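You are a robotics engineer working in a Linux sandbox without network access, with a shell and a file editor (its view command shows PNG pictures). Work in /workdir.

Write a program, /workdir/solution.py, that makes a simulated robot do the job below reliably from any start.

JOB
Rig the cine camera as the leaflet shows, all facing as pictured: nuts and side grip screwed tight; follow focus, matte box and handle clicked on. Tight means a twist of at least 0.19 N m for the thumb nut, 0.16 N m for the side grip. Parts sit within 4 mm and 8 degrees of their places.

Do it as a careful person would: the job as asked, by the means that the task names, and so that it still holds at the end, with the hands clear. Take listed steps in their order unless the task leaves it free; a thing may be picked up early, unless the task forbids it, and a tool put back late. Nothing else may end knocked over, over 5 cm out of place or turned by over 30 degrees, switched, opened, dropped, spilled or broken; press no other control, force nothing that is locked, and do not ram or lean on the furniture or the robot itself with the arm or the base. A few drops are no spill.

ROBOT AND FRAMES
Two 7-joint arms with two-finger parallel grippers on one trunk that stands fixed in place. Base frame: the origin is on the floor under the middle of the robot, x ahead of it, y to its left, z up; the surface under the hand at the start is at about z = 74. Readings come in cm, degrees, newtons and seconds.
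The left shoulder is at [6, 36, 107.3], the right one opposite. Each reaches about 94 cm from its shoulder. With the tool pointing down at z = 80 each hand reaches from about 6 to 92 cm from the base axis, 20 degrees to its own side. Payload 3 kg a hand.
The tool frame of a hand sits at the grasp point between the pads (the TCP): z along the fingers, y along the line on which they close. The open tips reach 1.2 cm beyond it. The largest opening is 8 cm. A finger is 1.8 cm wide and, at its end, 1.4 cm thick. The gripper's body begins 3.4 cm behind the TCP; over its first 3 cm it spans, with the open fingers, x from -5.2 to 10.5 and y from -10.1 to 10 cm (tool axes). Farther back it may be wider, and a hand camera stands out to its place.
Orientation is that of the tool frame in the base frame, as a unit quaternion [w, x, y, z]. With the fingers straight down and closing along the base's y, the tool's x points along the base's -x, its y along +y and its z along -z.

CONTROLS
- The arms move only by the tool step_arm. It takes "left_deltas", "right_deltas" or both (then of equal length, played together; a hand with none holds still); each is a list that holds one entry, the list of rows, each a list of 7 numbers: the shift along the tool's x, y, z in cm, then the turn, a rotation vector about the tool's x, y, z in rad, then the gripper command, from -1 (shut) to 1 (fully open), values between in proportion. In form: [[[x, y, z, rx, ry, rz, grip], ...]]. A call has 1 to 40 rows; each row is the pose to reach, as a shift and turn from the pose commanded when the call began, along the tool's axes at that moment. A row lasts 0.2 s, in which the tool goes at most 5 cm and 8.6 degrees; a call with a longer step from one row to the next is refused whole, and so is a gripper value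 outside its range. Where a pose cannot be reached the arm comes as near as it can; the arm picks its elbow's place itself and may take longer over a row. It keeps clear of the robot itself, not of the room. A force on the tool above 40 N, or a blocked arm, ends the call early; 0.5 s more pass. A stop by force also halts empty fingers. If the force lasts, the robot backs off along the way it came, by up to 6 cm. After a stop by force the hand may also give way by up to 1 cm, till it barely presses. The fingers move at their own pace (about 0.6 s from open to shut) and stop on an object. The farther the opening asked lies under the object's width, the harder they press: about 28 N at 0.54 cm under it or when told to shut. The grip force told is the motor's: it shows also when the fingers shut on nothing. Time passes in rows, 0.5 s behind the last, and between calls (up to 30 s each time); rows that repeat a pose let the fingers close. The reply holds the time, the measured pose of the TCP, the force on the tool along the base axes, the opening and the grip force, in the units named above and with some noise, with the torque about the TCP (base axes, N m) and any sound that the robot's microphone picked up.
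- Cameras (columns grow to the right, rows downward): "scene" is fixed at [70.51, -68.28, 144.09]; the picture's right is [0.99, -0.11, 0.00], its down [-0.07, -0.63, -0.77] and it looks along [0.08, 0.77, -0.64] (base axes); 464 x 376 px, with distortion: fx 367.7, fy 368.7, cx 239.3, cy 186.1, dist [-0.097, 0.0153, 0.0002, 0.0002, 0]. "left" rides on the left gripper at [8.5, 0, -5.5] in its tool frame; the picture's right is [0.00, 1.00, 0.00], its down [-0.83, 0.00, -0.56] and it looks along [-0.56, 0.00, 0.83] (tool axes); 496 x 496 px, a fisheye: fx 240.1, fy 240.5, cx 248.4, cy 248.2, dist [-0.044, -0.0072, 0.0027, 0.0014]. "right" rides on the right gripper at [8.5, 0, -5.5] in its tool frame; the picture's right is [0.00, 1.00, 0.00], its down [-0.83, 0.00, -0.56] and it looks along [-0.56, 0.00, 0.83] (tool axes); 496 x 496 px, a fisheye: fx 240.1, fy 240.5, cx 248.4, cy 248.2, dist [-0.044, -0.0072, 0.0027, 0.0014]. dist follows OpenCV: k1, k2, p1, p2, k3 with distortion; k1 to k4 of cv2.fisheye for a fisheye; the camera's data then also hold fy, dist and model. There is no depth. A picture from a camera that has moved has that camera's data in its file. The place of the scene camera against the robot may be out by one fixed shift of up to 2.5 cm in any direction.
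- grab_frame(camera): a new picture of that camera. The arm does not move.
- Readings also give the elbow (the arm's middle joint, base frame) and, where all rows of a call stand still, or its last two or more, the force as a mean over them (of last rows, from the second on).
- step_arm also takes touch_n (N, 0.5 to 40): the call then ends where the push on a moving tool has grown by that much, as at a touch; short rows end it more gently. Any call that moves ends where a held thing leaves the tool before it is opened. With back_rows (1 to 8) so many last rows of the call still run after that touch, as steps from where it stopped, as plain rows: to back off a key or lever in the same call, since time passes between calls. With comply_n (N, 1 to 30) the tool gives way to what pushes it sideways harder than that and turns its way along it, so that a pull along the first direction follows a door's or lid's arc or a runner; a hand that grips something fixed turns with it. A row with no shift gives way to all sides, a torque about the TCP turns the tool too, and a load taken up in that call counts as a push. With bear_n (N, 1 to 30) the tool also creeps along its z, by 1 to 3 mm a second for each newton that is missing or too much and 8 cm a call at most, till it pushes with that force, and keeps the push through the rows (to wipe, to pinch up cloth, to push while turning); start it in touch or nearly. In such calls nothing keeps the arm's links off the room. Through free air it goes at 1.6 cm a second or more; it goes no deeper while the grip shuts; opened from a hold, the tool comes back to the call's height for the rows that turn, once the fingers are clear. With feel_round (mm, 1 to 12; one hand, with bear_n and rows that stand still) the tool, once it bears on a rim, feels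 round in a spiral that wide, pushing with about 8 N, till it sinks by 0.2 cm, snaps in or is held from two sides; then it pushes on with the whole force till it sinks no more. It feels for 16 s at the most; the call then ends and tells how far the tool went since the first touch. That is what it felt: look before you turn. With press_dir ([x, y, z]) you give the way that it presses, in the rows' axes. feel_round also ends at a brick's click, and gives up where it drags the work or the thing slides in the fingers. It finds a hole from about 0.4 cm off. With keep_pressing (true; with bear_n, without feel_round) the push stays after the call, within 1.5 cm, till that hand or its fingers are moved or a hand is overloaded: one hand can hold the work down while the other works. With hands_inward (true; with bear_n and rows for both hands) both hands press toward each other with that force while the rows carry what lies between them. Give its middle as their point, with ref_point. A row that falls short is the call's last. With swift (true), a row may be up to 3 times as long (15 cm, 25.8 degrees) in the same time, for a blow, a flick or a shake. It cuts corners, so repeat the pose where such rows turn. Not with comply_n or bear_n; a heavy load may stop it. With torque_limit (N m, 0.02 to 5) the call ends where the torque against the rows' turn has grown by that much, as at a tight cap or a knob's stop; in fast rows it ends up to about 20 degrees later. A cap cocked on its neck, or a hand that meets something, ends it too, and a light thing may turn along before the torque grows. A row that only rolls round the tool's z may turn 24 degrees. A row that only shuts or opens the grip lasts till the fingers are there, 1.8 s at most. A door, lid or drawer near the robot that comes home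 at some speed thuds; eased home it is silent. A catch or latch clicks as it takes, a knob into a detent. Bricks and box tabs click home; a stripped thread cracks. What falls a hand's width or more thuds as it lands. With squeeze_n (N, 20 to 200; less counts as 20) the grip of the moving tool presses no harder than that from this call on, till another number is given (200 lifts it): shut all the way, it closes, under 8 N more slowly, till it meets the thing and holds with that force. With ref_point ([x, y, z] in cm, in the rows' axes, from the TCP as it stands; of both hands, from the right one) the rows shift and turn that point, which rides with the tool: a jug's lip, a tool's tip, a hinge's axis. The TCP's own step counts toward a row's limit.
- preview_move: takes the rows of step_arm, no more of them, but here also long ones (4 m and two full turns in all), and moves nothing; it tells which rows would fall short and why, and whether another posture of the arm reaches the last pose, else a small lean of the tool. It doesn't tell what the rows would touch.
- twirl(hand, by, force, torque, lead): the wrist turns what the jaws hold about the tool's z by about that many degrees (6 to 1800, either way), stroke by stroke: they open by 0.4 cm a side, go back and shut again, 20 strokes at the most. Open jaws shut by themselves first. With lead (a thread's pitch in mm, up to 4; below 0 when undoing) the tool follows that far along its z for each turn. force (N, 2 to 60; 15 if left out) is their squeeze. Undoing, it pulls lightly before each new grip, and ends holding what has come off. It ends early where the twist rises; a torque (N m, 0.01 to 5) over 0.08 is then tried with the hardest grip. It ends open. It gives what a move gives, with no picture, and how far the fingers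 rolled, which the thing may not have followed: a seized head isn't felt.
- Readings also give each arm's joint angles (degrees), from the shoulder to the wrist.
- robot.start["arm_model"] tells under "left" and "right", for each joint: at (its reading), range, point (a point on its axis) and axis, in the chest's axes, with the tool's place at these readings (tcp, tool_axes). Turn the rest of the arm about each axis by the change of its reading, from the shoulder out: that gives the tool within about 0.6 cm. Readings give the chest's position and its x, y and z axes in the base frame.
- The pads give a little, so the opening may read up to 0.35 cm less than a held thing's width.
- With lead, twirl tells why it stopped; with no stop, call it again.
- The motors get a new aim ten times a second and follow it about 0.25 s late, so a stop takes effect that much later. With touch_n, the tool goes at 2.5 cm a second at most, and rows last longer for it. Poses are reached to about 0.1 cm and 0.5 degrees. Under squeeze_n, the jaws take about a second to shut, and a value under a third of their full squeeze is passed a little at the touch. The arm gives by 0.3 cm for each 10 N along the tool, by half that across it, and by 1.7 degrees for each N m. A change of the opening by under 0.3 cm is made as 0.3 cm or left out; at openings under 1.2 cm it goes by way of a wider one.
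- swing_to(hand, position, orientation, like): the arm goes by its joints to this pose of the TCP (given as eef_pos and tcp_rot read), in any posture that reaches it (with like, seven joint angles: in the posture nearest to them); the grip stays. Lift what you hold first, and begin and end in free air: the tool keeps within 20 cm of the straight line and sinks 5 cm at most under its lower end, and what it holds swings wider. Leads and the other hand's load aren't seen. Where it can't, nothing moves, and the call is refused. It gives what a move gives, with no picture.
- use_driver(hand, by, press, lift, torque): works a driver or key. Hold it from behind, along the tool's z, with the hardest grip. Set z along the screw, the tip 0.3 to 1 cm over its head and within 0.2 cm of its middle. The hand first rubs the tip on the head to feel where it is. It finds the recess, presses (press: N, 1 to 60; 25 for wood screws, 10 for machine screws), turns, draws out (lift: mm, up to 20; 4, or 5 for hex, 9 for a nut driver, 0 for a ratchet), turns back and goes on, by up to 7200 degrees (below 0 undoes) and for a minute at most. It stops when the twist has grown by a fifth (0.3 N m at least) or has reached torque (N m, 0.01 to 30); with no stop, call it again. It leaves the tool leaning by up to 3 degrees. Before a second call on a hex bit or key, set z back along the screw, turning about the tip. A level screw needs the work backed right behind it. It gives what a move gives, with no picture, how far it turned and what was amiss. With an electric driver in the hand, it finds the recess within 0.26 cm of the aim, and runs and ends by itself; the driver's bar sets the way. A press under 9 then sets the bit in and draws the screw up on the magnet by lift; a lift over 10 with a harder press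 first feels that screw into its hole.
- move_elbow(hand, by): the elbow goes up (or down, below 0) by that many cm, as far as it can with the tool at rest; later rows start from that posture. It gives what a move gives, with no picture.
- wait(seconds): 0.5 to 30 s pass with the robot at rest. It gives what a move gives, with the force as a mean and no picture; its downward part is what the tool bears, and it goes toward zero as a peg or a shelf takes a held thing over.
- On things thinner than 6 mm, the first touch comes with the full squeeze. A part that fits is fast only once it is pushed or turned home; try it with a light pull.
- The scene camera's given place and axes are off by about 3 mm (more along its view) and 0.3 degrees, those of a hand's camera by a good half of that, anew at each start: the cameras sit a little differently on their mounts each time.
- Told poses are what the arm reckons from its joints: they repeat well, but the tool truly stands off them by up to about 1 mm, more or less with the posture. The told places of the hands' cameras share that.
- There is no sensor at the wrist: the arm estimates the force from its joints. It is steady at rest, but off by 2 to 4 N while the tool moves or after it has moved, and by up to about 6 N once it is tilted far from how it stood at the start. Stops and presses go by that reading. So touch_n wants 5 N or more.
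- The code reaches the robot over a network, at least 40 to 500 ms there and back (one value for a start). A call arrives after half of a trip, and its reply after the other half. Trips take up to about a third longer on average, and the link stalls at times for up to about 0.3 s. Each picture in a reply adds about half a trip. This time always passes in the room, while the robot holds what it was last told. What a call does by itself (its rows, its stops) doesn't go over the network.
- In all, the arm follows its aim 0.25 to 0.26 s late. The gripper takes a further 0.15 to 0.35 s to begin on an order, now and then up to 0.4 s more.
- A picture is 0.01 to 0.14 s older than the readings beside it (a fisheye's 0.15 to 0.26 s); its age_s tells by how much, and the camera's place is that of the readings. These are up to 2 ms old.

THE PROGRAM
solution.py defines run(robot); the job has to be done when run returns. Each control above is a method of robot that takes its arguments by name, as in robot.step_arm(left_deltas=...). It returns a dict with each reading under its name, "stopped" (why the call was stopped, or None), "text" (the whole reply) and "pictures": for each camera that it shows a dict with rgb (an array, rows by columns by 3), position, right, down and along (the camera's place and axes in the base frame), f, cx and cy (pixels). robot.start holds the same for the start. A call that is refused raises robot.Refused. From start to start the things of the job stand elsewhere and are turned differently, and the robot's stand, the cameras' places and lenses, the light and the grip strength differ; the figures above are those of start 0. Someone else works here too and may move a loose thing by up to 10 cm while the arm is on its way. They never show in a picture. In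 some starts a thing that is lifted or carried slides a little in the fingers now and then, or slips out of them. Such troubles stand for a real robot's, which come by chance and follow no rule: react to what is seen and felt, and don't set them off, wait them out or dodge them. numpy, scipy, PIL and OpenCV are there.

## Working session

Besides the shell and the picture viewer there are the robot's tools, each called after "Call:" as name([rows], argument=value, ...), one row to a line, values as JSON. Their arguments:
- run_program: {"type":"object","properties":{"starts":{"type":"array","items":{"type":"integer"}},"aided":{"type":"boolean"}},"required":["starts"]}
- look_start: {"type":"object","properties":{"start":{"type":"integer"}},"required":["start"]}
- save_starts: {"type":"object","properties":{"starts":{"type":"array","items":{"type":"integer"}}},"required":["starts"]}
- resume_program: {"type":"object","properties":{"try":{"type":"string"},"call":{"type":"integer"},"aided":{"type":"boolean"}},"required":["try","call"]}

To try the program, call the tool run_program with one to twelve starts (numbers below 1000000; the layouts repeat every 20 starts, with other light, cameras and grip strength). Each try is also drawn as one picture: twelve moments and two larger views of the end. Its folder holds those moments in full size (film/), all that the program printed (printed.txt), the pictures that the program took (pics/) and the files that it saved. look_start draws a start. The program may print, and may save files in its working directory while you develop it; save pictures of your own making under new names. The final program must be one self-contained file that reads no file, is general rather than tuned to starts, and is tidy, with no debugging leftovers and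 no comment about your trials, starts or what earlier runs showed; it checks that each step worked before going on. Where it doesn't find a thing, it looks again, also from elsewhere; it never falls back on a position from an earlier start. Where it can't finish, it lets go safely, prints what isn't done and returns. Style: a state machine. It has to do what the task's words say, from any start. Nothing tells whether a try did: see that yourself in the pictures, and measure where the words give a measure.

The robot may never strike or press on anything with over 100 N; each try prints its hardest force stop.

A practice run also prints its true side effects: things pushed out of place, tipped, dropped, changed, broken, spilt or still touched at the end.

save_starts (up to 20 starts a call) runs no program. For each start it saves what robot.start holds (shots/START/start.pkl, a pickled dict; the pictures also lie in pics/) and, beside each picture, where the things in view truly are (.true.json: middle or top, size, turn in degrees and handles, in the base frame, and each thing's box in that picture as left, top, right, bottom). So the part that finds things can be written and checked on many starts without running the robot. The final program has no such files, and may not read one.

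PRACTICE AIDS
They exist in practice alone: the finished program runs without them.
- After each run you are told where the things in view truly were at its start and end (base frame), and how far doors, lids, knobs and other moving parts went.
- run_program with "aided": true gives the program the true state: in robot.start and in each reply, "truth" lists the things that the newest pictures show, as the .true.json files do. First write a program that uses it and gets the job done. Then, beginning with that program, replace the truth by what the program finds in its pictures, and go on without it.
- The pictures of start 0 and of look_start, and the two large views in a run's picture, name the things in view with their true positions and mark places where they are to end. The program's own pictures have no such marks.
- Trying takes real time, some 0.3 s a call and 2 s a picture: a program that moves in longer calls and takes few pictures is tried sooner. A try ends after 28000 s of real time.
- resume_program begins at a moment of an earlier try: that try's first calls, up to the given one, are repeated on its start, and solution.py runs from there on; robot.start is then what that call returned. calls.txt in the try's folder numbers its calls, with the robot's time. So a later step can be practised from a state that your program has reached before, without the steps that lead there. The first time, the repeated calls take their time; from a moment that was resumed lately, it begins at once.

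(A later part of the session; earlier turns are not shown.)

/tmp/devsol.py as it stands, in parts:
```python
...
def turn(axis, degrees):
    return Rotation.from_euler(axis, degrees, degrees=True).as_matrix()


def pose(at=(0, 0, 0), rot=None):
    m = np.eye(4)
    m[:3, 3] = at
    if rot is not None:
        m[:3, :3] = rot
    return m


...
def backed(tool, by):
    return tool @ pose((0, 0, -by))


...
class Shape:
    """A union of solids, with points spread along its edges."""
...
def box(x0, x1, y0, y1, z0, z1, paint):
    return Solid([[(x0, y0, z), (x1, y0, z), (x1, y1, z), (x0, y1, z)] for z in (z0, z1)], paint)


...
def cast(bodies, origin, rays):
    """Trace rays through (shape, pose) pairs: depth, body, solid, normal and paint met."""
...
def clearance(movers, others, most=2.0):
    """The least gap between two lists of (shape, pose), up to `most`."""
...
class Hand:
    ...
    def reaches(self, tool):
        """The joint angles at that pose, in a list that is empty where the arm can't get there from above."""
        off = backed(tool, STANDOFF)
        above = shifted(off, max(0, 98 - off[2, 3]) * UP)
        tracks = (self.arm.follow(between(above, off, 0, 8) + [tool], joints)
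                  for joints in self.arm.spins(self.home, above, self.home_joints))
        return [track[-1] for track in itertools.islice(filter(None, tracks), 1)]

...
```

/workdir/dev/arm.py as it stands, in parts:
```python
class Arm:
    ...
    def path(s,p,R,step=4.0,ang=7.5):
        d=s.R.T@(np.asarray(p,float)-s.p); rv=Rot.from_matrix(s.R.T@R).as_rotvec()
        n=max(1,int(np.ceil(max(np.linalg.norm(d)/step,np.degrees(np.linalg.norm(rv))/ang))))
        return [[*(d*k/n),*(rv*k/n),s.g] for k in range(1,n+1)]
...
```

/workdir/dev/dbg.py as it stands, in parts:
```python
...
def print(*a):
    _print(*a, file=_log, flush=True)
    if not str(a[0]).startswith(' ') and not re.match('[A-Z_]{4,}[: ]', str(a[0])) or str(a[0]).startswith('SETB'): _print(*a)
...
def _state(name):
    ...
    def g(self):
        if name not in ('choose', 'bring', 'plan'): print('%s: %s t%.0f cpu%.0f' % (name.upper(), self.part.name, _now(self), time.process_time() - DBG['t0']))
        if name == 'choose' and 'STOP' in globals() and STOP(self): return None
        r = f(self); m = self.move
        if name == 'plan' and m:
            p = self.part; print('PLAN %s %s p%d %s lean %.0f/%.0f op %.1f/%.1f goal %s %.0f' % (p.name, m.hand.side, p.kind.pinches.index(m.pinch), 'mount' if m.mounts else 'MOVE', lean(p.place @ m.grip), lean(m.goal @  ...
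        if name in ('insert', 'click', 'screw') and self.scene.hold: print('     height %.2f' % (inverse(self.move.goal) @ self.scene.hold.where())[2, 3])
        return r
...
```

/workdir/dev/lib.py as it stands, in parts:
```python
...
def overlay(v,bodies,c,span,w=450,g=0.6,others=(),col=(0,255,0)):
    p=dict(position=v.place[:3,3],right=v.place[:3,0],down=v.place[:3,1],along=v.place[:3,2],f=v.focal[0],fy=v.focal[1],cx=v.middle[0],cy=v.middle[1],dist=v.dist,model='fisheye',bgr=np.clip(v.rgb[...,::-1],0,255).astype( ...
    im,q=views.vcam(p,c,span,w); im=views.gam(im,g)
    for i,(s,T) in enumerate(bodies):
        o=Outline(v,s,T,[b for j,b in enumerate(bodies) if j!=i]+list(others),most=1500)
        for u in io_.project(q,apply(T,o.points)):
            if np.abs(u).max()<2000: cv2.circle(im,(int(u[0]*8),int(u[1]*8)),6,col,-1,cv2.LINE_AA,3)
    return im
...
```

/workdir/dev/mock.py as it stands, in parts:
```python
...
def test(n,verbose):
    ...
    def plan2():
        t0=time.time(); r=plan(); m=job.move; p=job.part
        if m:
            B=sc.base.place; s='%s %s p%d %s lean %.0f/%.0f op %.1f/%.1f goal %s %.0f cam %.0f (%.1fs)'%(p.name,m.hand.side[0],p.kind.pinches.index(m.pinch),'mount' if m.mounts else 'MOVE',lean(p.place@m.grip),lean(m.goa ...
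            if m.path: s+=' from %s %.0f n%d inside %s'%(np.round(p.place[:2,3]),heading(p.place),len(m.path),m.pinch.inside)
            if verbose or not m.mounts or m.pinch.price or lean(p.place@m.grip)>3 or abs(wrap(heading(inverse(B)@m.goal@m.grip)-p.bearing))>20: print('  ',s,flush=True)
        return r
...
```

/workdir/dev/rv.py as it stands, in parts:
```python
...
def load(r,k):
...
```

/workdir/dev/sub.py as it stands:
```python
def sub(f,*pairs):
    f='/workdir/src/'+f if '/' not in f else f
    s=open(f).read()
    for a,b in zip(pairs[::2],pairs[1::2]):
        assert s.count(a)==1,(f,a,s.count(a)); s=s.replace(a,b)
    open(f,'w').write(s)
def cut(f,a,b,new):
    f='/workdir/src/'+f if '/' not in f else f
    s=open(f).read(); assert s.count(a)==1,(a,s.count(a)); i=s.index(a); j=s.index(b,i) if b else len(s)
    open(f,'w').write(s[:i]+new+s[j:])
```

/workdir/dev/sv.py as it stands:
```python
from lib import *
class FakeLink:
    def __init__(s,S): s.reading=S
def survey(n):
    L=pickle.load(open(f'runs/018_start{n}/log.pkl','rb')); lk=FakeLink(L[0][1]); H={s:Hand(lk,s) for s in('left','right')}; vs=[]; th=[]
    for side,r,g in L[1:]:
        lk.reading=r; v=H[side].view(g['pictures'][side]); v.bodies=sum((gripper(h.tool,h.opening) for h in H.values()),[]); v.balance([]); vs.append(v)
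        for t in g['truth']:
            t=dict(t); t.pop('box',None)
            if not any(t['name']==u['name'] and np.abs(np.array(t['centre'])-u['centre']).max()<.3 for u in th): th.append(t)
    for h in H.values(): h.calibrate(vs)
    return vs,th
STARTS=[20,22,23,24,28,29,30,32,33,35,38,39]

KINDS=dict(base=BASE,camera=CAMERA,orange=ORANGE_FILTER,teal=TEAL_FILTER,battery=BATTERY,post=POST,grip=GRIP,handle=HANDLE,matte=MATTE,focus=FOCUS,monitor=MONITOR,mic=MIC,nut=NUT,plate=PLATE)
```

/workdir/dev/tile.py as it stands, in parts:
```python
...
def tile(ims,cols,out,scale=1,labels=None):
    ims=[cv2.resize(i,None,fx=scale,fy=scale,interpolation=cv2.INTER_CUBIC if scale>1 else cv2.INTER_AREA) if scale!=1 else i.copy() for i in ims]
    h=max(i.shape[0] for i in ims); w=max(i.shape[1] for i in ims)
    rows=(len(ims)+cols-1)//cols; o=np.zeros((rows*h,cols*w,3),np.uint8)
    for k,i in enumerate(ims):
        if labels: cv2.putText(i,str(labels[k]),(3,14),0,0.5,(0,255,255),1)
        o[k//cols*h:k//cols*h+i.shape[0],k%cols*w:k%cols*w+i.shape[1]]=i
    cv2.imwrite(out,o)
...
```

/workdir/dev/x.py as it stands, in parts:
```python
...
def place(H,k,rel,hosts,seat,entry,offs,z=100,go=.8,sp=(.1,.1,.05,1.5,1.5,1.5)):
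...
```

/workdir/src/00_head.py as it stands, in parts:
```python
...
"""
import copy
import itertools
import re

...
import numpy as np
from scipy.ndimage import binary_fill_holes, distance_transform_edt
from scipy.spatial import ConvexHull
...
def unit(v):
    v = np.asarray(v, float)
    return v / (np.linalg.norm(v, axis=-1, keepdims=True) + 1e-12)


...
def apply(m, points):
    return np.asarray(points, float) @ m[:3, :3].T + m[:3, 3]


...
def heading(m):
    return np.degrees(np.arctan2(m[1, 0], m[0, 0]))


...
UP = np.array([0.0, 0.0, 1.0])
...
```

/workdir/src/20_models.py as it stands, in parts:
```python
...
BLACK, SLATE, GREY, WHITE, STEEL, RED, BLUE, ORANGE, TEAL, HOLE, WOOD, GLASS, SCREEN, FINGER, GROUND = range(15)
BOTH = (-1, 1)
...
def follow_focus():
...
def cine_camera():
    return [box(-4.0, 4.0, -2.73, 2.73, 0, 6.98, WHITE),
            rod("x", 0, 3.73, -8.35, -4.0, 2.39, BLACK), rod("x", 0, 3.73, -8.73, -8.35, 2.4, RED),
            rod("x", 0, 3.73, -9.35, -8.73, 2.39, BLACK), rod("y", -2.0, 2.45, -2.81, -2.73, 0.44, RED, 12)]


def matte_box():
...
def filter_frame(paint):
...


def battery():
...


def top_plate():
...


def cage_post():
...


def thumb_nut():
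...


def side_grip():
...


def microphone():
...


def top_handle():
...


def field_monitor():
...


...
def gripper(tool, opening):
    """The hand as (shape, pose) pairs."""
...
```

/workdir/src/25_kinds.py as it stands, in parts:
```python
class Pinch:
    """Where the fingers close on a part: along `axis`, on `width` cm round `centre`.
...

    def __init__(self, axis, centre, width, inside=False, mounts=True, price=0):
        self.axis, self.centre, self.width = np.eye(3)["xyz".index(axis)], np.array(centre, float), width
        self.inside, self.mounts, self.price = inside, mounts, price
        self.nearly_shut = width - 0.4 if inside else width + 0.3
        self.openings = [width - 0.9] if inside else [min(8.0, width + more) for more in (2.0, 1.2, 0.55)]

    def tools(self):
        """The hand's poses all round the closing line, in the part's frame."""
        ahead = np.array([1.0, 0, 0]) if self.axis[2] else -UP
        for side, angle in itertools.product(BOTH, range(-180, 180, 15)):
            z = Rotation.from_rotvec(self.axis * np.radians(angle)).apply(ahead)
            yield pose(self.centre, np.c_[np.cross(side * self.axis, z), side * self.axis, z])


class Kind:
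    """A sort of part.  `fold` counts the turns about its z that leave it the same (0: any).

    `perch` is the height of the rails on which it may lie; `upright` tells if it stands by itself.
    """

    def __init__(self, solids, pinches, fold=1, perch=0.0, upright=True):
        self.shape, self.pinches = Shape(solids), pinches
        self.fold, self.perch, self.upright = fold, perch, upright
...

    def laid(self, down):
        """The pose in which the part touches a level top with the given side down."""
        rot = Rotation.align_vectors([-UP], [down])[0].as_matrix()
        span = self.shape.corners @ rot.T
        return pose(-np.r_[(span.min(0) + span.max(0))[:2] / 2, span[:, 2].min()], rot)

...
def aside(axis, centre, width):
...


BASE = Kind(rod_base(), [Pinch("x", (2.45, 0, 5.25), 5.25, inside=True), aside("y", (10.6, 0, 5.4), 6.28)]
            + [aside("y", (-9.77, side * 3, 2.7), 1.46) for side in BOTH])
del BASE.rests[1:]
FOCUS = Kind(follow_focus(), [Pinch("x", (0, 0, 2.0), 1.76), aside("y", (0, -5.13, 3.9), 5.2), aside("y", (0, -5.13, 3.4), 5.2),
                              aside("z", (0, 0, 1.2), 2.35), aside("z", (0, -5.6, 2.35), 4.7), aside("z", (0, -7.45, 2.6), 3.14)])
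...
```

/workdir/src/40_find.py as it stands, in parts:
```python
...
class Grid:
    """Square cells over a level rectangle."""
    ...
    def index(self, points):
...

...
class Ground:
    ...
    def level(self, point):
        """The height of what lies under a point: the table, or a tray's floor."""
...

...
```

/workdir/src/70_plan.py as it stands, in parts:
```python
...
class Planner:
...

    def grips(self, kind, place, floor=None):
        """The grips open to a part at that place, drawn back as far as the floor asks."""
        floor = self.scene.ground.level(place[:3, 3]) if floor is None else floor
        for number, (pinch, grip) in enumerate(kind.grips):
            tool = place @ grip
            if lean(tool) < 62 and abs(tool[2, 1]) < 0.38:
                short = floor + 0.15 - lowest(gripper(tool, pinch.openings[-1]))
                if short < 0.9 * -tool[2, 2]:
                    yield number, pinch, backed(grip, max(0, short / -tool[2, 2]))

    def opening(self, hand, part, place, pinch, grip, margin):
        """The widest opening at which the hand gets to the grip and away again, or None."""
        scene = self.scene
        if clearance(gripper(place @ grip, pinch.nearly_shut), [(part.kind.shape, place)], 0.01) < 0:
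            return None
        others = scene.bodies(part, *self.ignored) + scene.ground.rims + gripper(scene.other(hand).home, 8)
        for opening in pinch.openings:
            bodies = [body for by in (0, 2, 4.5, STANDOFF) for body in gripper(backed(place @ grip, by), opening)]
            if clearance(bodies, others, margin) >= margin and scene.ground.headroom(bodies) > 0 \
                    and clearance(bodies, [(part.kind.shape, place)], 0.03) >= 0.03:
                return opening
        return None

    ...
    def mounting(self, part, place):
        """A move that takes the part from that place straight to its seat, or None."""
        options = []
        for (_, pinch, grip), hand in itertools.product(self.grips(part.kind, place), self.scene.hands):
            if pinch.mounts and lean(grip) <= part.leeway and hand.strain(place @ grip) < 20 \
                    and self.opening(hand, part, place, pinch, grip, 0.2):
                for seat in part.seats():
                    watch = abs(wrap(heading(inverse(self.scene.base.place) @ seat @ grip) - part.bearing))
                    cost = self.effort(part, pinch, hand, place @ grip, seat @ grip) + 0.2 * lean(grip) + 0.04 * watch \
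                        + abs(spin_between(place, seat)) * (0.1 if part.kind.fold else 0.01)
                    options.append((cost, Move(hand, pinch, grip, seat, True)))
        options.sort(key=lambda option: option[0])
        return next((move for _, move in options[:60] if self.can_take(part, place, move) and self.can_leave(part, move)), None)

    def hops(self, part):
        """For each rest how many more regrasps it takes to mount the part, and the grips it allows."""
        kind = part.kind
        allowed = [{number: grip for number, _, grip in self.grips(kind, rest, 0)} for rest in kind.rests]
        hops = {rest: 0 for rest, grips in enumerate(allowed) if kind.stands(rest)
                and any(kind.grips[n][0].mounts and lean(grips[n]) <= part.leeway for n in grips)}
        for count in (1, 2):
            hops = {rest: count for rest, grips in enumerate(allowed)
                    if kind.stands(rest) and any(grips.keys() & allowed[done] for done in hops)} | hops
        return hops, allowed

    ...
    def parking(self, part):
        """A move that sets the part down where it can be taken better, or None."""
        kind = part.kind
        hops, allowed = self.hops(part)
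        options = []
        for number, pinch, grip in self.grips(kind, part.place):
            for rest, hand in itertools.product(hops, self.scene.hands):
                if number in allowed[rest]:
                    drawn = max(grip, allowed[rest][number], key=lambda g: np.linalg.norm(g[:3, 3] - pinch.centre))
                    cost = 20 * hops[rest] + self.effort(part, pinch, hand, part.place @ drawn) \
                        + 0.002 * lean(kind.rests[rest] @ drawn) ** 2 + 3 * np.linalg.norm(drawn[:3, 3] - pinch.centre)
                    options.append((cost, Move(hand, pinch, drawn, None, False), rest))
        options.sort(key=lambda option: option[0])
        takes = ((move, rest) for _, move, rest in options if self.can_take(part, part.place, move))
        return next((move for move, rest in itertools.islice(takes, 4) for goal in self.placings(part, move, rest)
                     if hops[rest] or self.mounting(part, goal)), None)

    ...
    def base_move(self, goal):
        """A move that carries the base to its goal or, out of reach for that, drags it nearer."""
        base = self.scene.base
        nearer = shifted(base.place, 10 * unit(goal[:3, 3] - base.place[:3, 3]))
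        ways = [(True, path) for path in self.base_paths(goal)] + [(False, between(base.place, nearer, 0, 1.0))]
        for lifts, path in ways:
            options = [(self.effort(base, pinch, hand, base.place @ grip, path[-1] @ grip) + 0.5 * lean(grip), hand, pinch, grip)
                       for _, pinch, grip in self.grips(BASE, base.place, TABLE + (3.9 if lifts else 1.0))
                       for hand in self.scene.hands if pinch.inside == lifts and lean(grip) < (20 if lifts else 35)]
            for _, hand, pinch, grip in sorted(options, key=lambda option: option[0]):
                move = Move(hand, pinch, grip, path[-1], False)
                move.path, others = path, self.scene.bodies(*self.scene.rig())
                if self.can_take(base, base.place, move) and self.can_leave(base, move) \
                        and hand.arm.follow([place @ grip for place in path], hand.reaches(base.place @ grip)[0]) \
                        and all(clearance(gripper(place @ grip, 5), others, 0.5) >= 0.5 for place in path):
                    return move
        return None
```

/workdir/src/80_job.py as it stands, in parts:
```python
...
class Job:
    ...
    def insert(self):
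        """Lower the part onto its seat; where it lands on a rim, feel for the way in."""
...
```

View /workdir/v/a.png

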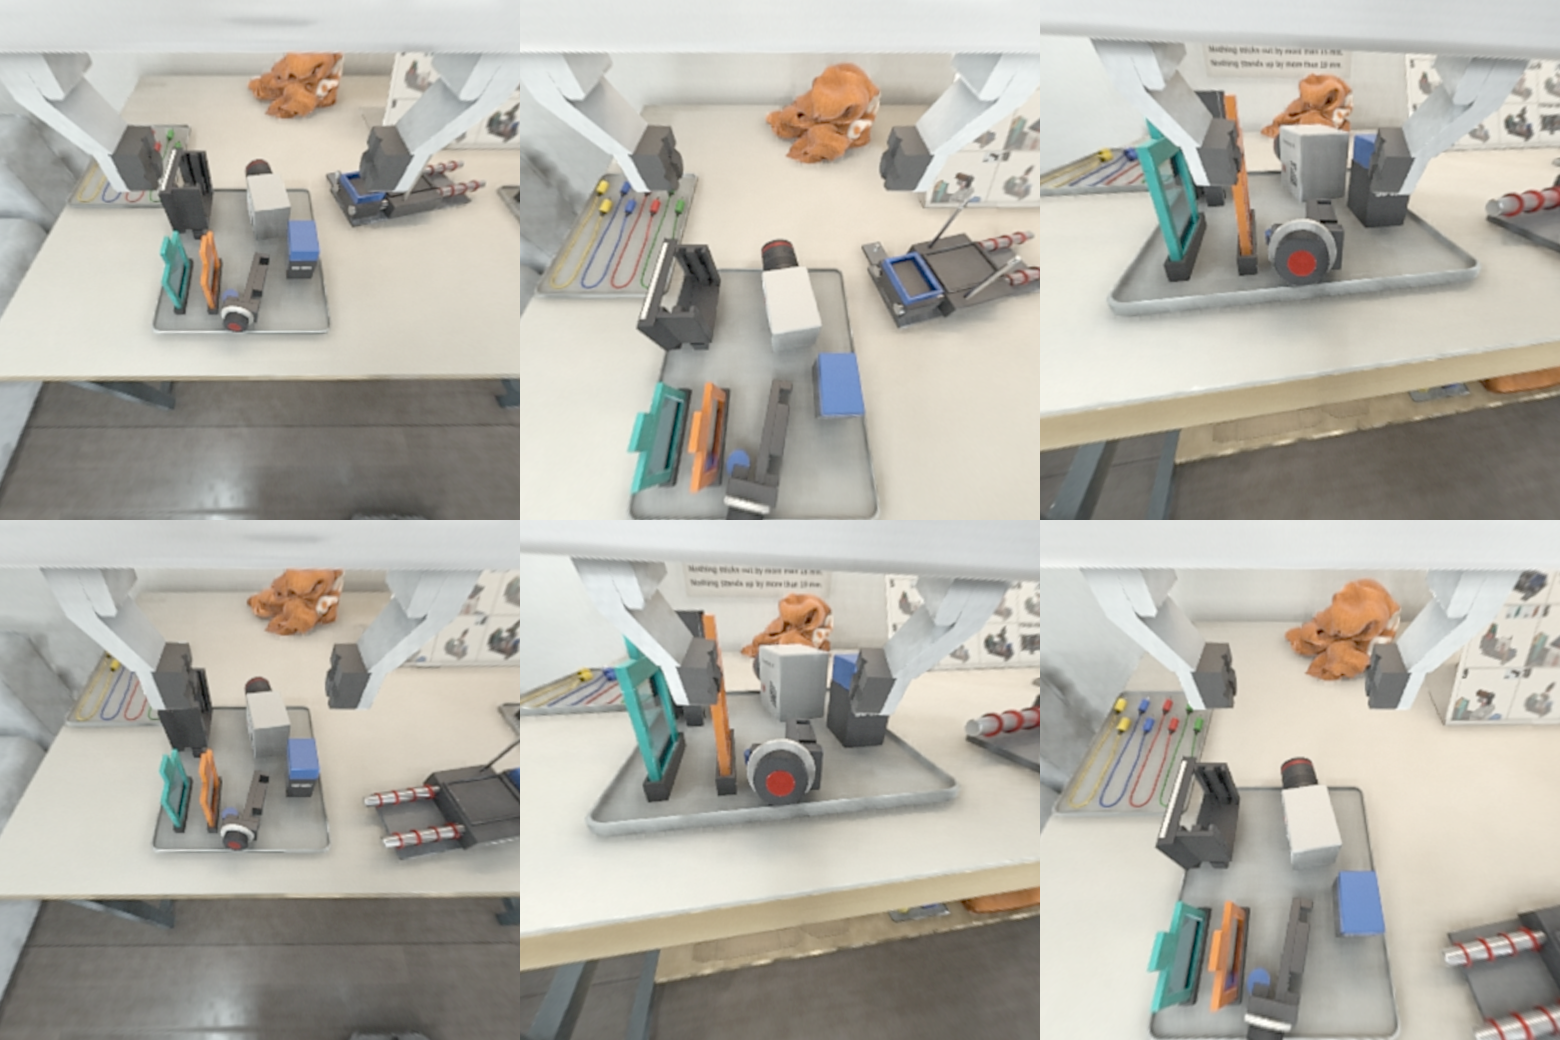

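```bash
cd /workdir; export OMP_NUM_THREADS=1 OPENBLAS_NUM_THREADS=1; cat > dev/t14.py <<'EOF'
import mock
from mock import *
def HOOK(job):
    sc,pl=job.scene,job.planner; part=sc.parts[1]; k=part.kind; sc.base.place=pose((58,8,74),turn('z',-80))
    hops,allowed=pl.hops(part); print(hops,[np.round(r[2,:3],2).tolist() for r in k.rests], np.round(part.place,2))
    for n,p,g in pl.grips(k,part.place):
        t=part.place@g; own=clearance(gripper(t,p.nearly_shut),[part.body],0.2)
        res=[]
        for o in p.openings:
            bodies=[b for by in (0,2,4.5,7) for b in gripper(backed(t,by),o)]
            res.append([q.name[:6]+'%.1f'%clearance(bodies,[q.body],.2) for q in sc.parts if q is not part and clearance(bodies,[q.body],.2)<.2]+['rim']*(clearance(bodies,sc.ground.rims,.2)<.2)+['own']*(clearance(bodies,[part.body],.03)<.03))
        print('p%d'%k.pinches.index(p),np.round(t[:3,2],2),np.round(t[:2,0],1),'own %.2f'%own,res[0],res[-1],[r for r in hops if n in allowed[r]],bool(sc.hands[0].reaches(t)))
    sys.exit()
mock.HOOK=HOOK; test(38,True)
EOF
python3 dev/t14.py
```

```text
{0: 0, 1: 1, 2: 1, 3: 2, 4: 1} [[0.0, 0.0, 1.0], [-0.99, -0.11, 0.0], [0.99, -0.11, 0.0], [-0.0, -0.34, -0.94], [0.0, 1.0, 0.0], [-0.0, -1.0, 0.0]] [[ 1.100e-01  9.800e-01  1.800e-01  6.013e+01]
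 [-5.000e-02 -1.700e-01  9.800e-01  3.742e+01]
 [ 9.900e-01 -1.200e-01  3.000e-02  7.578e+01]
 [ 0.000e+00  0.000e+00  0.000e+00  1.000e+00]]
p1 [-0.21 -0.66 -0.72] [-0.  -0.7] own 0.11 ['matte -1.0', 'teal f-2.4', 'orange-2.2'] ['matte -1.0', 'teal f-2.4', 'orange-2.2'] [0, 2] True
p1 [-0.19 -0.45 -0.87] [-0.1 -0.9] own 0.16 ['teal f-1.1', 'orange-2.5'] ['teal f-1.1', 'orange-2.5'] [2] True
p1 [-0.15 -0.21 -0.97] [-0.1 -1. ] own 0.16 ['teal f-0.4', 'orange-2.2'] ['teal f-0.4', 'orange-2.2'] [2] True
p1 [-0.11  0.05 -0.99] [-0.2 -1. ] own 0.16 ['orange-0.4'] ['orange-0.4'] [2] True
p1 [-0.06  0.3  -0.95] [-0.2 -0.9] own 0.16 ['orange-0.8'] ['orange-0.8'] [2] TrueTraceback (most recent call last):
  File "/workdir/dev/t14.py", line 14, in <module>
    mock.HOOK=HOOK; test(38,True)
                    ~~~~^^^^^^^^^
  File "/workdir/dev/mock.py", line 24, in test
    if 'HOOK' in globals(): HOOK(job)
                            ~~~~^^^^^
  File "/workdir/dev/t14.py", line 11, in HOOK
    res.append([q.name[:6]+'%.1f'%clearance(bodies,[q.body],.2) for q in sc.parts if q is not part and clearance(bodies,[q.body],.2)<.2]+['rim']*(clearance(bodies,sc.ground.rims,.2)<.2)+['own']*(clearance(bodies,[part.body],.03)<.03))
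                                                                                                                                                                                          ~~~~~~~^^~~~~~~~~~~~~~~~~~~~~~~~~~~~~~~~~~~~~~~
TypeError: can't multiply sequence by non-int of type 'numpy.bool'
```

```bash
cd /workdir; export OMP_NUM_THREADS=1 OPENBLAS_NUM_THREADS=1; sed -i "s/\['rim'\]\*(/['rim']*int(/; s/\['own'\]\*(/['own']*int(/" dev/t14.py; python3 dev/t14.py | cut -c1-190
```

```text
{0: 0, 1: 1, 2: 1, 3: 2, 4: 1} [[0.0, 0.0, 1.0], [-0.99, -0.11, 0.0], [0.99, -0.11, 0.0], [-0.0, -0.34, -0.94], [0.0, 1.0, 0.0], [-0.0, -1.0, 0.0]] [[ 1.100e-01  9.800e-01  1.800e-01  6.013e
 [-5.000e-02 -1.700e-01  9.800e-01  3.742e+01]
 [ 9.900e-01 -1.200e-01  3.000e-02  7.578e+01]
 [ 0.000e+00  0.000e+00  0.000e+00  1.000e+00]]
p1 [-0.21 -0.66 -0.72] [-0.  -0.7] own 0.11 ['matte -1.0', 'teal f-2.4', 'orange-2.2'] ['matte -1.0', 'teal f-2.4', 'orange-2.2'] [0, 2] True
p1 [-0.19 -0.45 -0.87] [-0.1 -0.9] own 0.16 ['teal f-1.1', 'orange-2.5'] ['teal f-1.1', 'orange-2.5'] [2] True
p1 [-0.15 -0.21 -0.97] [-0.1 -1. ] own 0.16 ['teal f-0.4', 'orange-2.2'] ['teal f-0.4', 'orange-2.2'] [2] True
p1 [-0.11  0.05 -0.99] [-0.2 -1. ] own 0.16 ['orange-0.4'] ['orange-0.4'] [2] True
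p1 [-0.06  0.3  -0.95] [-0.2 -0.9] own 0.16 ['orange-0.8'] ['orange-0.8'] [2] True
p1 [-0.01  0.53 -0.85] [-0.2 -0.8] own -0.12 ['batter-0.6', 'own'] ['batter-0.6', 'own'] [2] False
p1 [-0.19 -0.45 -0.87] [0.1 0.9] own 0.16 ['teal f-0.6', 'orange-2.5'] ['teal f-0.6', 'orange-2.5'] [0, 2] True
p1 [-0.15 -0.21 -0.97] [0.1 1. ] own 0.16 ['teal f-0.7', 'orange-2.2'] ['teal f-0.7', 'orange-2.2'] [2] True
p1 [-0.11  0.05 -0.99] [0.2 1. ] own 0.16 ['teal f-0.8', 'orange-0.0'] ['teal f-0.8', 'orange-0.0'] [2] True
p1 [-0.06  0.3  -0.95] [0.2 0.9] own 0.16 ['teal f-0.7', 'orange-0.1'] ['teal f-0.7', 'orange-0.1'] [2] True
p1 [-0.01  0.53 -0.85] [0.2 0.8] own -0.12 ['batter-0.6', 'own'] ['batter-0.6', 'own'] [2] True
p1 [ 0.05  0.73 -0.68] [0.2 0.7] own -0.31 ['batter-2.4', 'own'] ['batter-2.4', 'own'] [2] True
p2 [-0.21 -0.66 -0.72] [-0.  -0.7] own -0.38 ['matte -0.8', 'teal f-2.4', 'orange-2.3', 'own'] ['matte -0.8', 'teal f-2.4', 'orange-2.3', 'own'] [0, 2] True
p2 [-0.19 -0.45 -0.87] [-0.1 -0.9] own -0.33 ['teal f-1.1', 'orange-2.6', 'own'] ['teal f-1.1', 'orange-2.6', 'own'] [2] True
p2 [-0.15 -0.21 -0.97] [-0.1 -1. ] own -0.12 ['teal f0.1', 'orange-1.7', 'own'] ['teal f0.1', 'orange-1.7', 'own'] [2] True
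p2 [-0.11  0.05 -0.99] [-0.2 -1. ] own 0.03 ['orange-0.7', 'own'] ['orange-0.7', 'own'] [2] True
p2 [-0.06  0.3  -0.95] [-0.2 -0.9] own -0.19 ['orange-0.7', 'own'] ['orange-0.7', 'own'] [2] True
p2 [-0.01  0.53 -0.85] [-0.2 -0.8] own -0.38 ['batter-0.9', 'own'] ['batter-0.9', 'own'] [2] False
p2 [-0.19 -0.45 -0.87] [0.1 0.9] own -0.33 ['teal f-0.8', 'orange-2.6', 'own'] ['teal f-0.8', 'orange-2.6', 'own'] [0, 2] True
p2 [-0.15 -0.21 -0.97] [0.1 1. ] own -0.12 ['teal f-0.9', 'orange-1.7', 'own'] ['teal f-0.9', 'orange-1.7', 'own'] [2] True
p2 [-0.11  0.05 -0.99] [0.2 1. ] own 0.03 ['teal f-0.8', 'orange-0.1', 'own'] ['teal f-0.8', 'orange-0.1', 'own'] [2] True
p2 [-0.06  0.3  -0.95] [0.2 0.9] own -0.19 ['teal f-0.3', 'orange-0.1', 'own'] ['teal f-0.3', 'orange-0.1', 'own'] [2] True
p2 [-0.01  0.53 -0.85] [0.2 0.8] own -0.38 ['batter-0.9', 'own'] ['batter-0.9', 'own'] [2] True
p2 [ 0.05  0.73 -0.68] [0.2 0.7] own -0.36 ['batter-2.6', 'own'] ['batter-2.6', 'own'] [2] True
p3 [-0.11  0.05 -0.99] [ 1.  -0.2] own 0.15 ['cine c-1.1', 'teal f0.1', 'orange-2.3', 'batter-1.3'] ['cine c-1.1', 'teal f0.1', 'orange-2.3', 'batter-1.3'] [2] True
p3 [-0.36  0.09 -0.93] [ 0.9 -0.2] own 0.15 ['cine c-2.6', 'orange-2.2', 'batter-2.3'] ['cine c-2.6', 'orange-2.2', 'batter-2.3'] [2] True
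p3 [-0.59  0.13 -0.8 ] [ 0.8 -0.1] own 0.15 ['cine c-2.7', 'matte -0.9', 'orange-1.1', 'batter-2.4'] ['cine c-2.7', 'matte -0.9', 'orange-1.1', 'batter-2.4'] [2, 4] True
p3 [ 0.79 -0.13 -0.6 ] [ 0.6 -0.1] own -1.06 ['teal f-0.8', 'orange-2.1', 'rim', 'own'] ['teal f-0.8', 'orange-2.1', 'rim', 'own'] [2] False
p3 [ 0.61 -0.09 -0.79] [ 0.8 -0.2] own -1.11 ['teal f-0.8', 'orange-2.5', 'own'] ['teal f-0.8', 'orange-2.5', 'own'] [2] True
p3 [ 0.39 -0.05 -0.92] [ 0.9 -0.2] own -0.30 ['teal f-0.5', 'orange-2.4', 'own'] ['teal f-0.5', 'orange-2.4', 'own'] [2] False
p3 [ 0.14  0.   -0.99] [ 1.  -0.2] own 0.15 ['teal f-0.2', 'orange-2.3'] ['teal f-0.2', 'orange-2.3'] [2] True
p3 [-0.11  0.05 -0.99] [-1.   0.2] own 0.15 ['teal f0.1', 'orange-2.3', 'batter-1.3'] ['teal f0.1', 'orange-2.3', 'batter-1.3'] [2] True
p3 [-0.36  0.09 -0.93] [-0.9  0.2] own 0.15 ['cine c0.1', 'orange-2.2', 'batter-2.3'] ['cine c0.1', 'orange-2.2', 'batter-2.3'] [2] True
p3 [-0.59  0.13 -0.8 ] [-0.8  0.1] own 0.15 ['cine c-1.2', 'matte -0.9', 'orange-1.1', 'batter-2.4'] ['cine c-1.2', 'matte -0.9', 'orange-1.1', 'batter-2.4'] [2, 4] True
p3 [-0.77  0.16 -0.62] [-0.6  0.1] own 0.15 ['cine c-2.7', 'matte -0.9', 'orange-0.2', 'batter-2.5'] ['cine c-2.7', 'matte -0.9', 'orange-0.2', 'batter-2.5'] [2, 4] False
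p3 [ 0.61 -0.09 -0.79] [-0.8  0.2] own 0.15 ['teal f-0.8', 'orange-2.5'] ['teal f-0.8', 'orange-2.5'] [2] False
p3 [ 0.39 -0.05 -0.92] [-0.9  0.2] own 0.15 ['teal f-0.5', 'orange-2.4'] ['teal f-0.5', 'orange-2.4'] [2] True
p3 [ 0.14  0.   -0.99] [-1.   0.2] own 0.15 ['teal f-0.2', 'orange-2.3'] ['teal f-0.2', 'orange-2.3'] [2] True
p4 [-0.11  0.05 -0.99] [ 1.  -0.2] own 0.18 ['teal f-1.8', 'orange-2.1'] ['teal f-1.8', 'orange-2.1'] [2] True
p4 [-0.36  0.09 -0.93] [ 0.9 -0.2] own 0.18 ['teal f-1.5', 'orange-2.4'] ['teal f-1.5', 'orange-2.4'] [2] True
p4 [-0.59  0.13 -0.8 ] [ 0.8 -0.1] own -0.41 ['cine c-1.3', 'teal f-1.3', 'orange-2.5', 'batter-0.5', 'own'] ['cine c-1.3', 'teal f-1.3', 'orange-2.5', 'batter-0.5', 'own'] [2, 4] True
p4 [ 0.79 -0.13 -0.6 ] [ 0.6 -0.1] own -0.17 ['orange-0.3'] ['orange-0.3', 'own'] [2] False
p4 [ 0.61 -0.09 -0.79] [ 0.8 -0.2] own -0.17 ['orange-0.3'] ['orange-0.2', 'own'] [2] True
p4 [ 0.39 -0.05 -0.92] [ 0.9 -0.2] own -0.01 ['teal f-0.7', 'orange-0.3'] ['teal f-0.7', 'orange-0.3'] [2] False
p4 [ 0.14  0.   -0.99] [ 1.  -0.2] own 0.15 ['teal f-1.8', 'orange-1.2', 'rim'] ['teal f-1.8', 'orange-1.2'] [2] True
p4 [-0.11  0.05 -0.99] [-1.   0.2] own 0.18 ['teal f-1.8', 'orange-2.1'] ['teal f-1.8', 'orange-2.1'] [2] True
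p4 [-0.36  0.09 -0.93] [-0.9  0.2] own 0.18 ['teal f-1.5', 'orange-2.4'] ['teal f-1.5', 'orange-2.4'] [2] True
p4 [-0.59  0.13 -0.8 ] [-0.8  0.1] own 0.16 ['teal f-1.3', 'orange-2.5', 'batter0.1'] ['teal f-1.3', 'orange-2.5', 'batter0.1'] [2] True
p4 [-0.77  0.16 -0.62] [-0.6  0.1] own -1.05 ['cine c-0.7', 'matte -1.3', 'teal f-1.0', 'orange-2.5', 'batter-2.2', 'own'] ['cine c-0.7', 'matte -1.3', 'teal f-1.0', 'orange-2.5', 'batter-2.
p4 [ 0.61 -0.09 -0.79] [-0.8  0.2] own -0.17 ['orange-0.3'] ['orange-0.3', 'own'] [2] False
p4 [ 0.39 -0.05 -0.92] [-0.9  0.2] own -0.01 ['teal f-0.7', 'orange-0.3'] ['teal f-0.7', 'orange-0.3'] [2] True
p4 [ 0.14  0.   -0.99] [-1.   0.2] own 0.15 ['teal f-1.8', 'orange-1.2', 'rim'] ['teal f-1.8', 'orange-1.2'] [2] True
p5 [-0.11  0.05 -0.99] [ 1.  -0.2] own 0.11 ['teal f-1.5', 'orange-0.9'] ['teal f-1.5', 'orange-0.9'] [2] True
p5 [-0.36  0.09 -0.93] [ 0.9 -0.2] own 0.01 ['teal f-2.0', 'orange-2.2', 'rim'] ['teal f-2.0', 'orange-2.2', 'rim', 'own'] [2] True
p5 [-0.59  0.13 -0.8 ] [ 0.8 -0.1] own -0.87 ['cine c-0.2', 'teal f-1.8', 'orange-2.5', 'batter-0.5', 'rim', 'own'] ['cine c-0.2', 'teal f-1.8', 'orange-2.5', 'batter-0.5', 'rim', 'own'] [2]
p5 [ 0.79 -0.13 -0.6 ] [ 0.6 -0.1] own -0.29 ['rim', 'own'] ['rim', 'own'] [2] False
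p5 [ 0.61 -0.09 -0.79] [ 0.8 -0.2] own -0.22 ['rim', 'own'] ['rim', 'own'] [2] False
p5 [ 0.39 -0.05 -0.92] [ 0.9 -0.2] own -0.19 [] ['own'] [2] False
p5 [ 0.14  0.   -0.99] [ 1.  -0.2] own -0.14 ['teal f-0.1'] ['teal f-0.1', 'own'] [2] True
p5 [-0.11  0.05 -0.99] [-1.   0.2] own 0.11 ['teal f-1.5', 'orange-0.9'] ['teal f-1.5', 'orange-0.9'] [2] True
p5 [-0.36  0.09 -0.93] [-0.9  0.2] own 0.01 ['teal f-2.0', 'orange-2.2', 'rim'] ['teal f-2.0', 'orange-2.2', 'rim', 'own'] [2] True
p5 [-0.59  0.13 -0.8 ] [-0.8  0.1] own -0.01 ['teal f-1.8', 'orange-2.5', 'rim', 'own'] ['teal f-1.8', 'orange-2.5', 'rim', 'own'] [2] True
p5 [-0.77  0.16 -0.62] [-0.6  0.1] own -1.02 ['matte -0.2', 'teal f-1.5', 'orange-2.5', 'batter-1.0', 'own'] ['matte -0.2', 'teal f-1.5', 'orange-2.5', 'batter-1.0', 'rim', 'own'] [2] True
p5 [ 0.61 -0.09 -0.79] [-0.8  0.2] own -0.22 ['rim', 'own'] ['rim', 'own'] [2] False
p5 [ 0.39 -0.05 -0.92] [-0.9  0.2] own -0.19 [] ['own'] [2] True
p5 [ 0.14  0.   -0.99] [-1.   0.2] own -0.14 ['teal f-0.1'] ['teal f-0.1', 'own'] [2] True
```

```bash
cd /workdir; export OMP_NUM_THREADS=1 OPENBLAS_NUM_THREADS=1; cat > dev/t15.py <<'EOF'
from rv import *
H=Shape([box(-0.85,0.85,-4.0,4.0,0,1.6,BLACK)],0.2)
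ims=[]
for r,k,i in [('023_start38',10,8),('023_start38',12,8),('023_start38',11,8),('023_start38',15,14),('023_start38',16,14),('023_start38',17,14)]:
    v=load(r,k); p=v.parts[i]
    if p.place is None: p=load(r,19).parts[i]
    b=[p.body]+([(H,p.place)] if i==8 else [])
    ims.append(overlay(v,b,p.place[:3,3]+(0,0,2),16,500,others=v.hands))
tile(ims,3,'v/a.png')
EOF
python3 dev/t15.py
```

```text
(no output)
```

View /workdir/v/a.png

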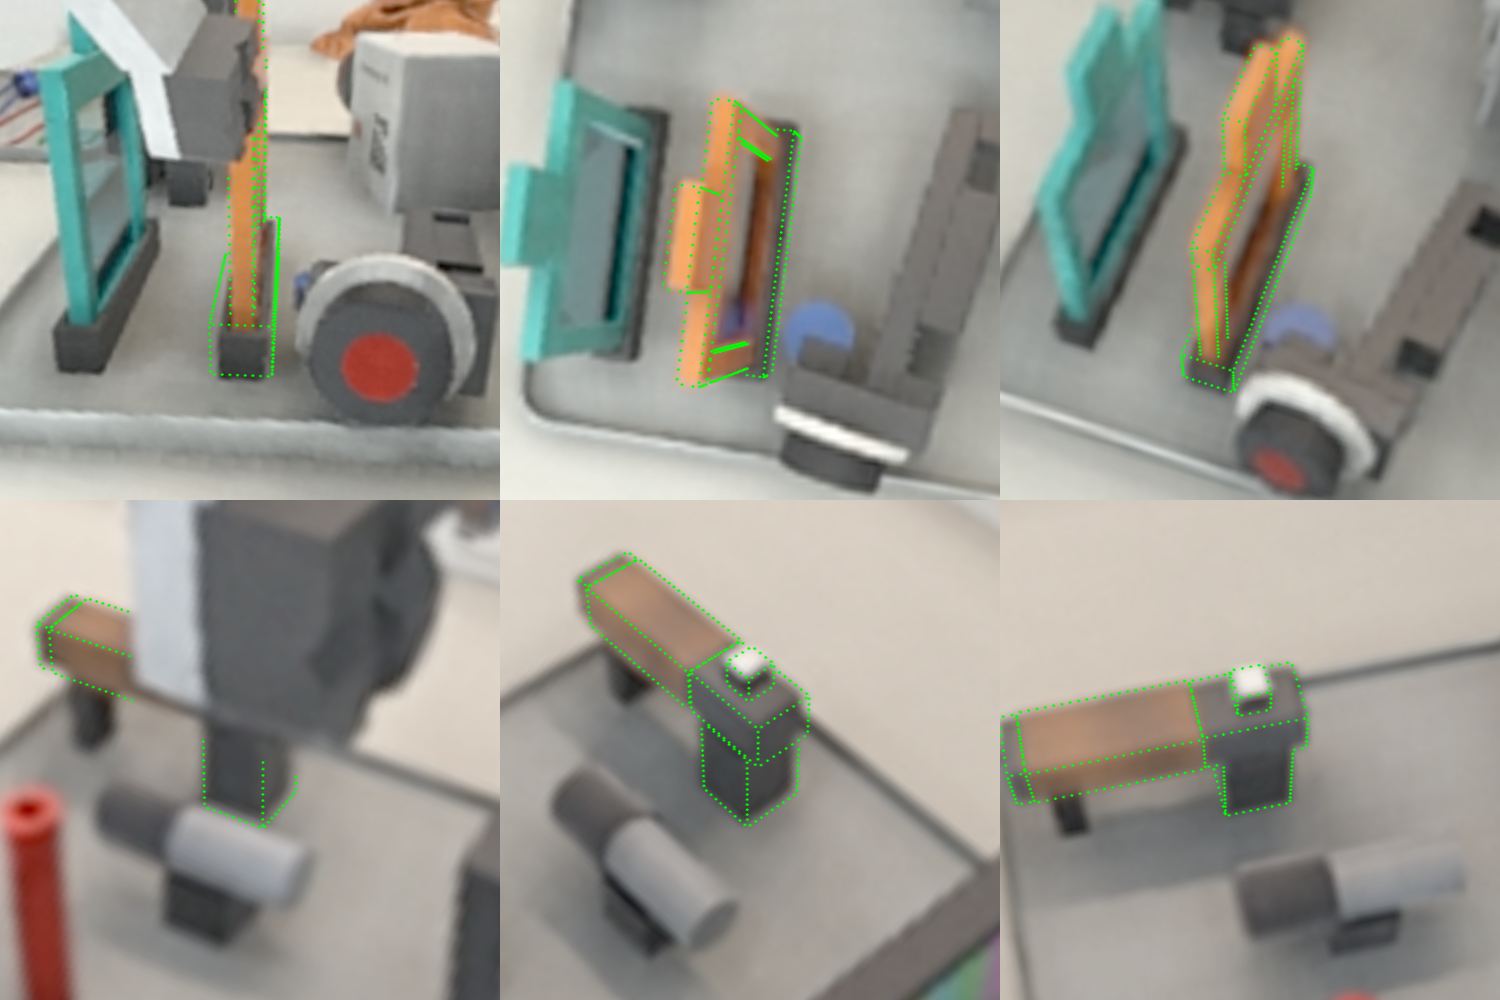

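```bash
cd /workdir; export OMP_NUM_THREADS=1 OPENBLAS_NUM_THREADS=1; cp -r src /tmp/src_bak7; python3 - <<'EOF'
import sys; sys.path.insert(0,'dev')
from sub import *
sub('00_head.py','import copy\nimport itertools','import copy\nimport functools\nimport itertools','binary_fill_holes, distance_transform_edt','binary_fill_holes, distance_transform_edt, maximum_filter, uniform_filter')
cut('25_kinds.py','    def __init__(self, axis, centre, width, inside=False','class Kind','''    def __init__(self, axis, centre, width, inside=False, mounts=True, price=0):
        self.axis, self.centre, self.width = np.eye(3)["xyz".index(axis)], np.array(centre, float), width
        self.inside, self.mounts, self.price = inside, mounts, price
        self.nearly_shut = width - 0.4 if inside else width + 0.3
        self.openings = [width - 0.9] if inside else [min(8.0, width + more) for more in (2.0, 1.2, 0.55)]

    def tools(self, first=0, back=0.0):
        """The hand's poses all round the closing line from a first angle on, in the part's frame."""
        ahead = np.array([1.0, 0, 0]) if self.axis[2] else -UP
        for side, angle in itertools.product(BOTH, range(first - 180, 180, 15)):
            z = Rotation.from_rotvec(self.axis * np.radians(angle)).apply(ahead)
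            yield backed(pose(self.centre, np.c_[np.cross(side * self.axis, z), side * self.axis, z]), back)


''')
sub('25_kinds.py','''    def laid(self, down):''','''    def spare_pinches(self):
        """Pinches wherever two faces of the part lie opposite, dearer the farther from its weight."""
        for k in range(0 if self.fold else 1, 3):
            axis, across = np.eye(3)[k], np.arange(3) != k
            cells = Grid(self.shape.low[across] - 0.1, self.shape.high[across], 0.2).cells
            points = np.insert(cells, k, 0, axis=-1).reshape(-1, 3)
            back, front = (1e4 - cast([(self.shape, np.eye(4))], eye, unit(points - eye))[0].reshape(cells.shape[:2])
                           for eye in (-1e4 * axis, 1e4 * axis))
            flat = (back + front > 0.5) & (back + front < 7.6)
            for face in (back, front):
                flat &= face > maximum_filter(face, 7) - 0.06
            patch = uniform_filter(1.0 * flat, 7, mode="constant")
            price = 1.5 * np.linalg.norm(cells - self.mass[across], axis=-1) + 10 * (1 - patch)
            price[~flat | (patch < 0.15)] = np.inf
            while price.min() < np.inf:
                at = np.unravel_index(price.argmin(), price.shape)
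                centre = np.insert(cells[at], k, (front[at] - back[at]) / 2)
                yield Pinch("xyz"[k], centre, front[at] + back[at], mounts=False, price=3 + price[at])
                price[np.linalg.norm(cells - cells[at], axis=-1) < 0.6 + 0.1 * self.shape.radius] = np.inf

    @functools.cached_property
    def all_grips(self):
        """The grips and the spare ones, as far as the hand has room for them round the part."""
        spare = [(pinch, tool) for k, pinch in enumerate(self.spare_pinches())
                 for tool in pinch.tools(5 * (k % 3), 0.6 * (k % 2))]
        return [(pinch, tool) for pinch, tool in self.grips + spare if self.admits(pinch, tool)]

    def admits(self, pinch, tool):
        """Whether nothing but the pads meets the part as the fingers close."""
        return clearance(gripper(tool, pinch.nearly_shut), [(self.shape, np.eye(4))], 0.01) >= 0

    def laid(self, down):''')
cut('25_kinds.py','FOCUS = Kind(',None,'''FOCUS = Kind(follow_focus(), [Pinch("x", (0, 0, 2.0), 1.76), aside("y", (0, -5.13, 3.9), 5.2)])
GRIP = Kind(side_grip(), [Pinch("y", (0, 0, 7.3), 3.0)], fold=0)
POST = Kind(cage_post(), [Pinch("y", (0, 0, 6.3), 1.56)], fold=0)
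CAMERA = Kind(cine_camera(), [Pinch("y", (-1.5, 0, 5.8), 5.5), Pinch("y", (-1.5, 0, 6.7), 5.5, price=8)])
MATTE = Kind(matte_box(), [Pinch("y", (0.88, 0, 10.3), 3.9, inside=True),
                           Pinch("y", (1.1, 0, 10.6), 3.9, inside=True, price=8)])
TEAL_FILTER, ORANGE_FILTER = (Kind(filter_frame(paint), [Pinch("y", (0, 0, 9.6), 2.55)], fold=2, upright=False)
                              for paint in (TEAL, ORANGE))
PLATE = Kind(top_plate(), [Pinch("x", (0, 0, 1.25), 6.98), Pinch("x", (2.1, 0, 2.08), 1.0, price=8)], perch=0.9)
NUT = Kind(thumb_nut(), [Pinch("y", (0, 0, 1.85), 2.5), aside("y", (0, 0, 0.9), 2.5)], fold=0)
MIC = Kind(microphone(), [Pinch("y", (0.15, 0, 2.8), 2.18)])
BATTERY = Kind(battery(), [Pinch("y", (0, 0, 6.0), 5.36), Pinch("x", (0, 0, 6.0), 3.76)], fold=2)
HANDLE = Kind(top_handle(), [Pinch("y", (0, 0, 4.0), 2.1)], upright=False)
MONITOR = Kind(field_monitor(), [Pinch("x", (0, 0, 6.0), 1.56)])
''')
cut('70_plan.py','    def grips(self, kind','            tool = place @ grip','''    def usable(self, grips, place, floor=None):
        """Those of the grips that are open to a part at that place, drawn back as far as the floor asks."""
        floor = self.scene.ground.level(place[:3, 3]) if floor is None else floor
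        for number, (pinch, grip) in enumerate(grips):
''')
sub('70_plan.py','''        if clearance(gripper(place @ grip, pinch.nearly_shut), [(part.kind.shape, place)], 0.01) < 0:
''','''        if not part.kind.admits(pinch, grip):
''','self.grips(part.kind, place)','self.usable(part.kind.grips, place)','self.grips(kind, rest, 0)','self.usable(kind.all_grips, rest, 0)',
'kind.grips[n][0].mounts','kind.all_grips[n][0].mounts','self.grips(kind, part.place)','self.usable(kind.all_grips, part.place)','self.grips(BASE, base.place','self.usable(BASE.grips, base.place')
sub('/workdir/dev/mock.py',"p.kind.pinches.index(m.pinch)","(p.kind.pinches+[m.pinch]).index(m.pinch)","            if m.path:","            if m.pinch not in p.kind.pinches: s+=' at %s %s w%.1f $%.0f'%(m.pinch.axis.argmax(),np.round(m.pinch.centre,1),m.pinch.width,m.pinch.price)\n            if m.path:")
sub('/workdir/dev/dbg.py',"p.kind.pinches.index(m.pinch)","(p.kind.pinches + [m.pinch]).index(m.pinch)","np.round(m.goal[:3, 3], 1), heading(m.goal)))","np.round(m.goal[:3, 3], 1), heading(m.goal)), 'xyz'[m.pinch.axis.argmax()], np.round(m.pinch.centre, 1), 'w%.1f' % m.pinch.width)")
EOF
python3 - <<'EOF'
import sys; sys.path.insert(0,'dev')
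from lib import *
for name,k in [(n,v) for n,v in globals().items() if isinstance(v,Kind) and n!='BASE']:
    t=time.time(); ps=list(k.spare_pinches()); g=k.all_grips
    print(name,[sum(p.axis[i]==1 for p in ps) for i in range(3)],len(g),'%.1fs'%(time.time()-t))
EOF
python3 dev/mock.py 38 | head -8
```

```text
FOCUS [np.int64(16), np.int64(1), np.int64(9)] 540 0.7s
GRIP [np.int64(0), np.int64(5), np.int64(0)] 344 0.2s
POST [np.int64(0), np.int64(7), np.int64(1)] 518 0.2s
CAMERA [np.int64(0), np.int64(31), np.int64(26)] 966 1.0s
MATTE [np.int64(5), np.int64(0), np.int64(3)] 98 0.2s
TEAL_FILTER [np.int64(21), np.int64(7), np.int64(0)] 712 0.4s
ORANGE_FILTER [np.int64(21), np.int64(7), np.int64(0)] 712 0.4s
PLATE [np.int64(11), np.int64(2), np.int64(40)] 910 0.7s
NUT [np.int64(0), np.int64(1), np.int64(1)] 672 0.1s
MIC [np.int64(4), np.int64(10), np.int64(4)] 576 0.2s
BATTERY [np.int64(29), np.int64(19), np.int64(13)] 1830 0.7s
HANDLE [np.int64(9), np.int64(19), np.int64(15)] 1149 0.6s
MONITOR [np.int64(35), np.int64(1), np.int64(5)] 839 0.6s
start 38
   rod base l p0 MOVE lean 0/0 op 4.3/4.3 goal [58. 10. 74.] -80 cam 85 (1.4s) from [80. 10.] 105 n36 inside True
follow focus: no hand can take it as it lies
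follow focus: it isn't to be seen
follow focus: it isn't to be seen
follow focus: it isn't to be seen
follow focus: it isn't to be seen
follow focus: it isn't to be seen
```

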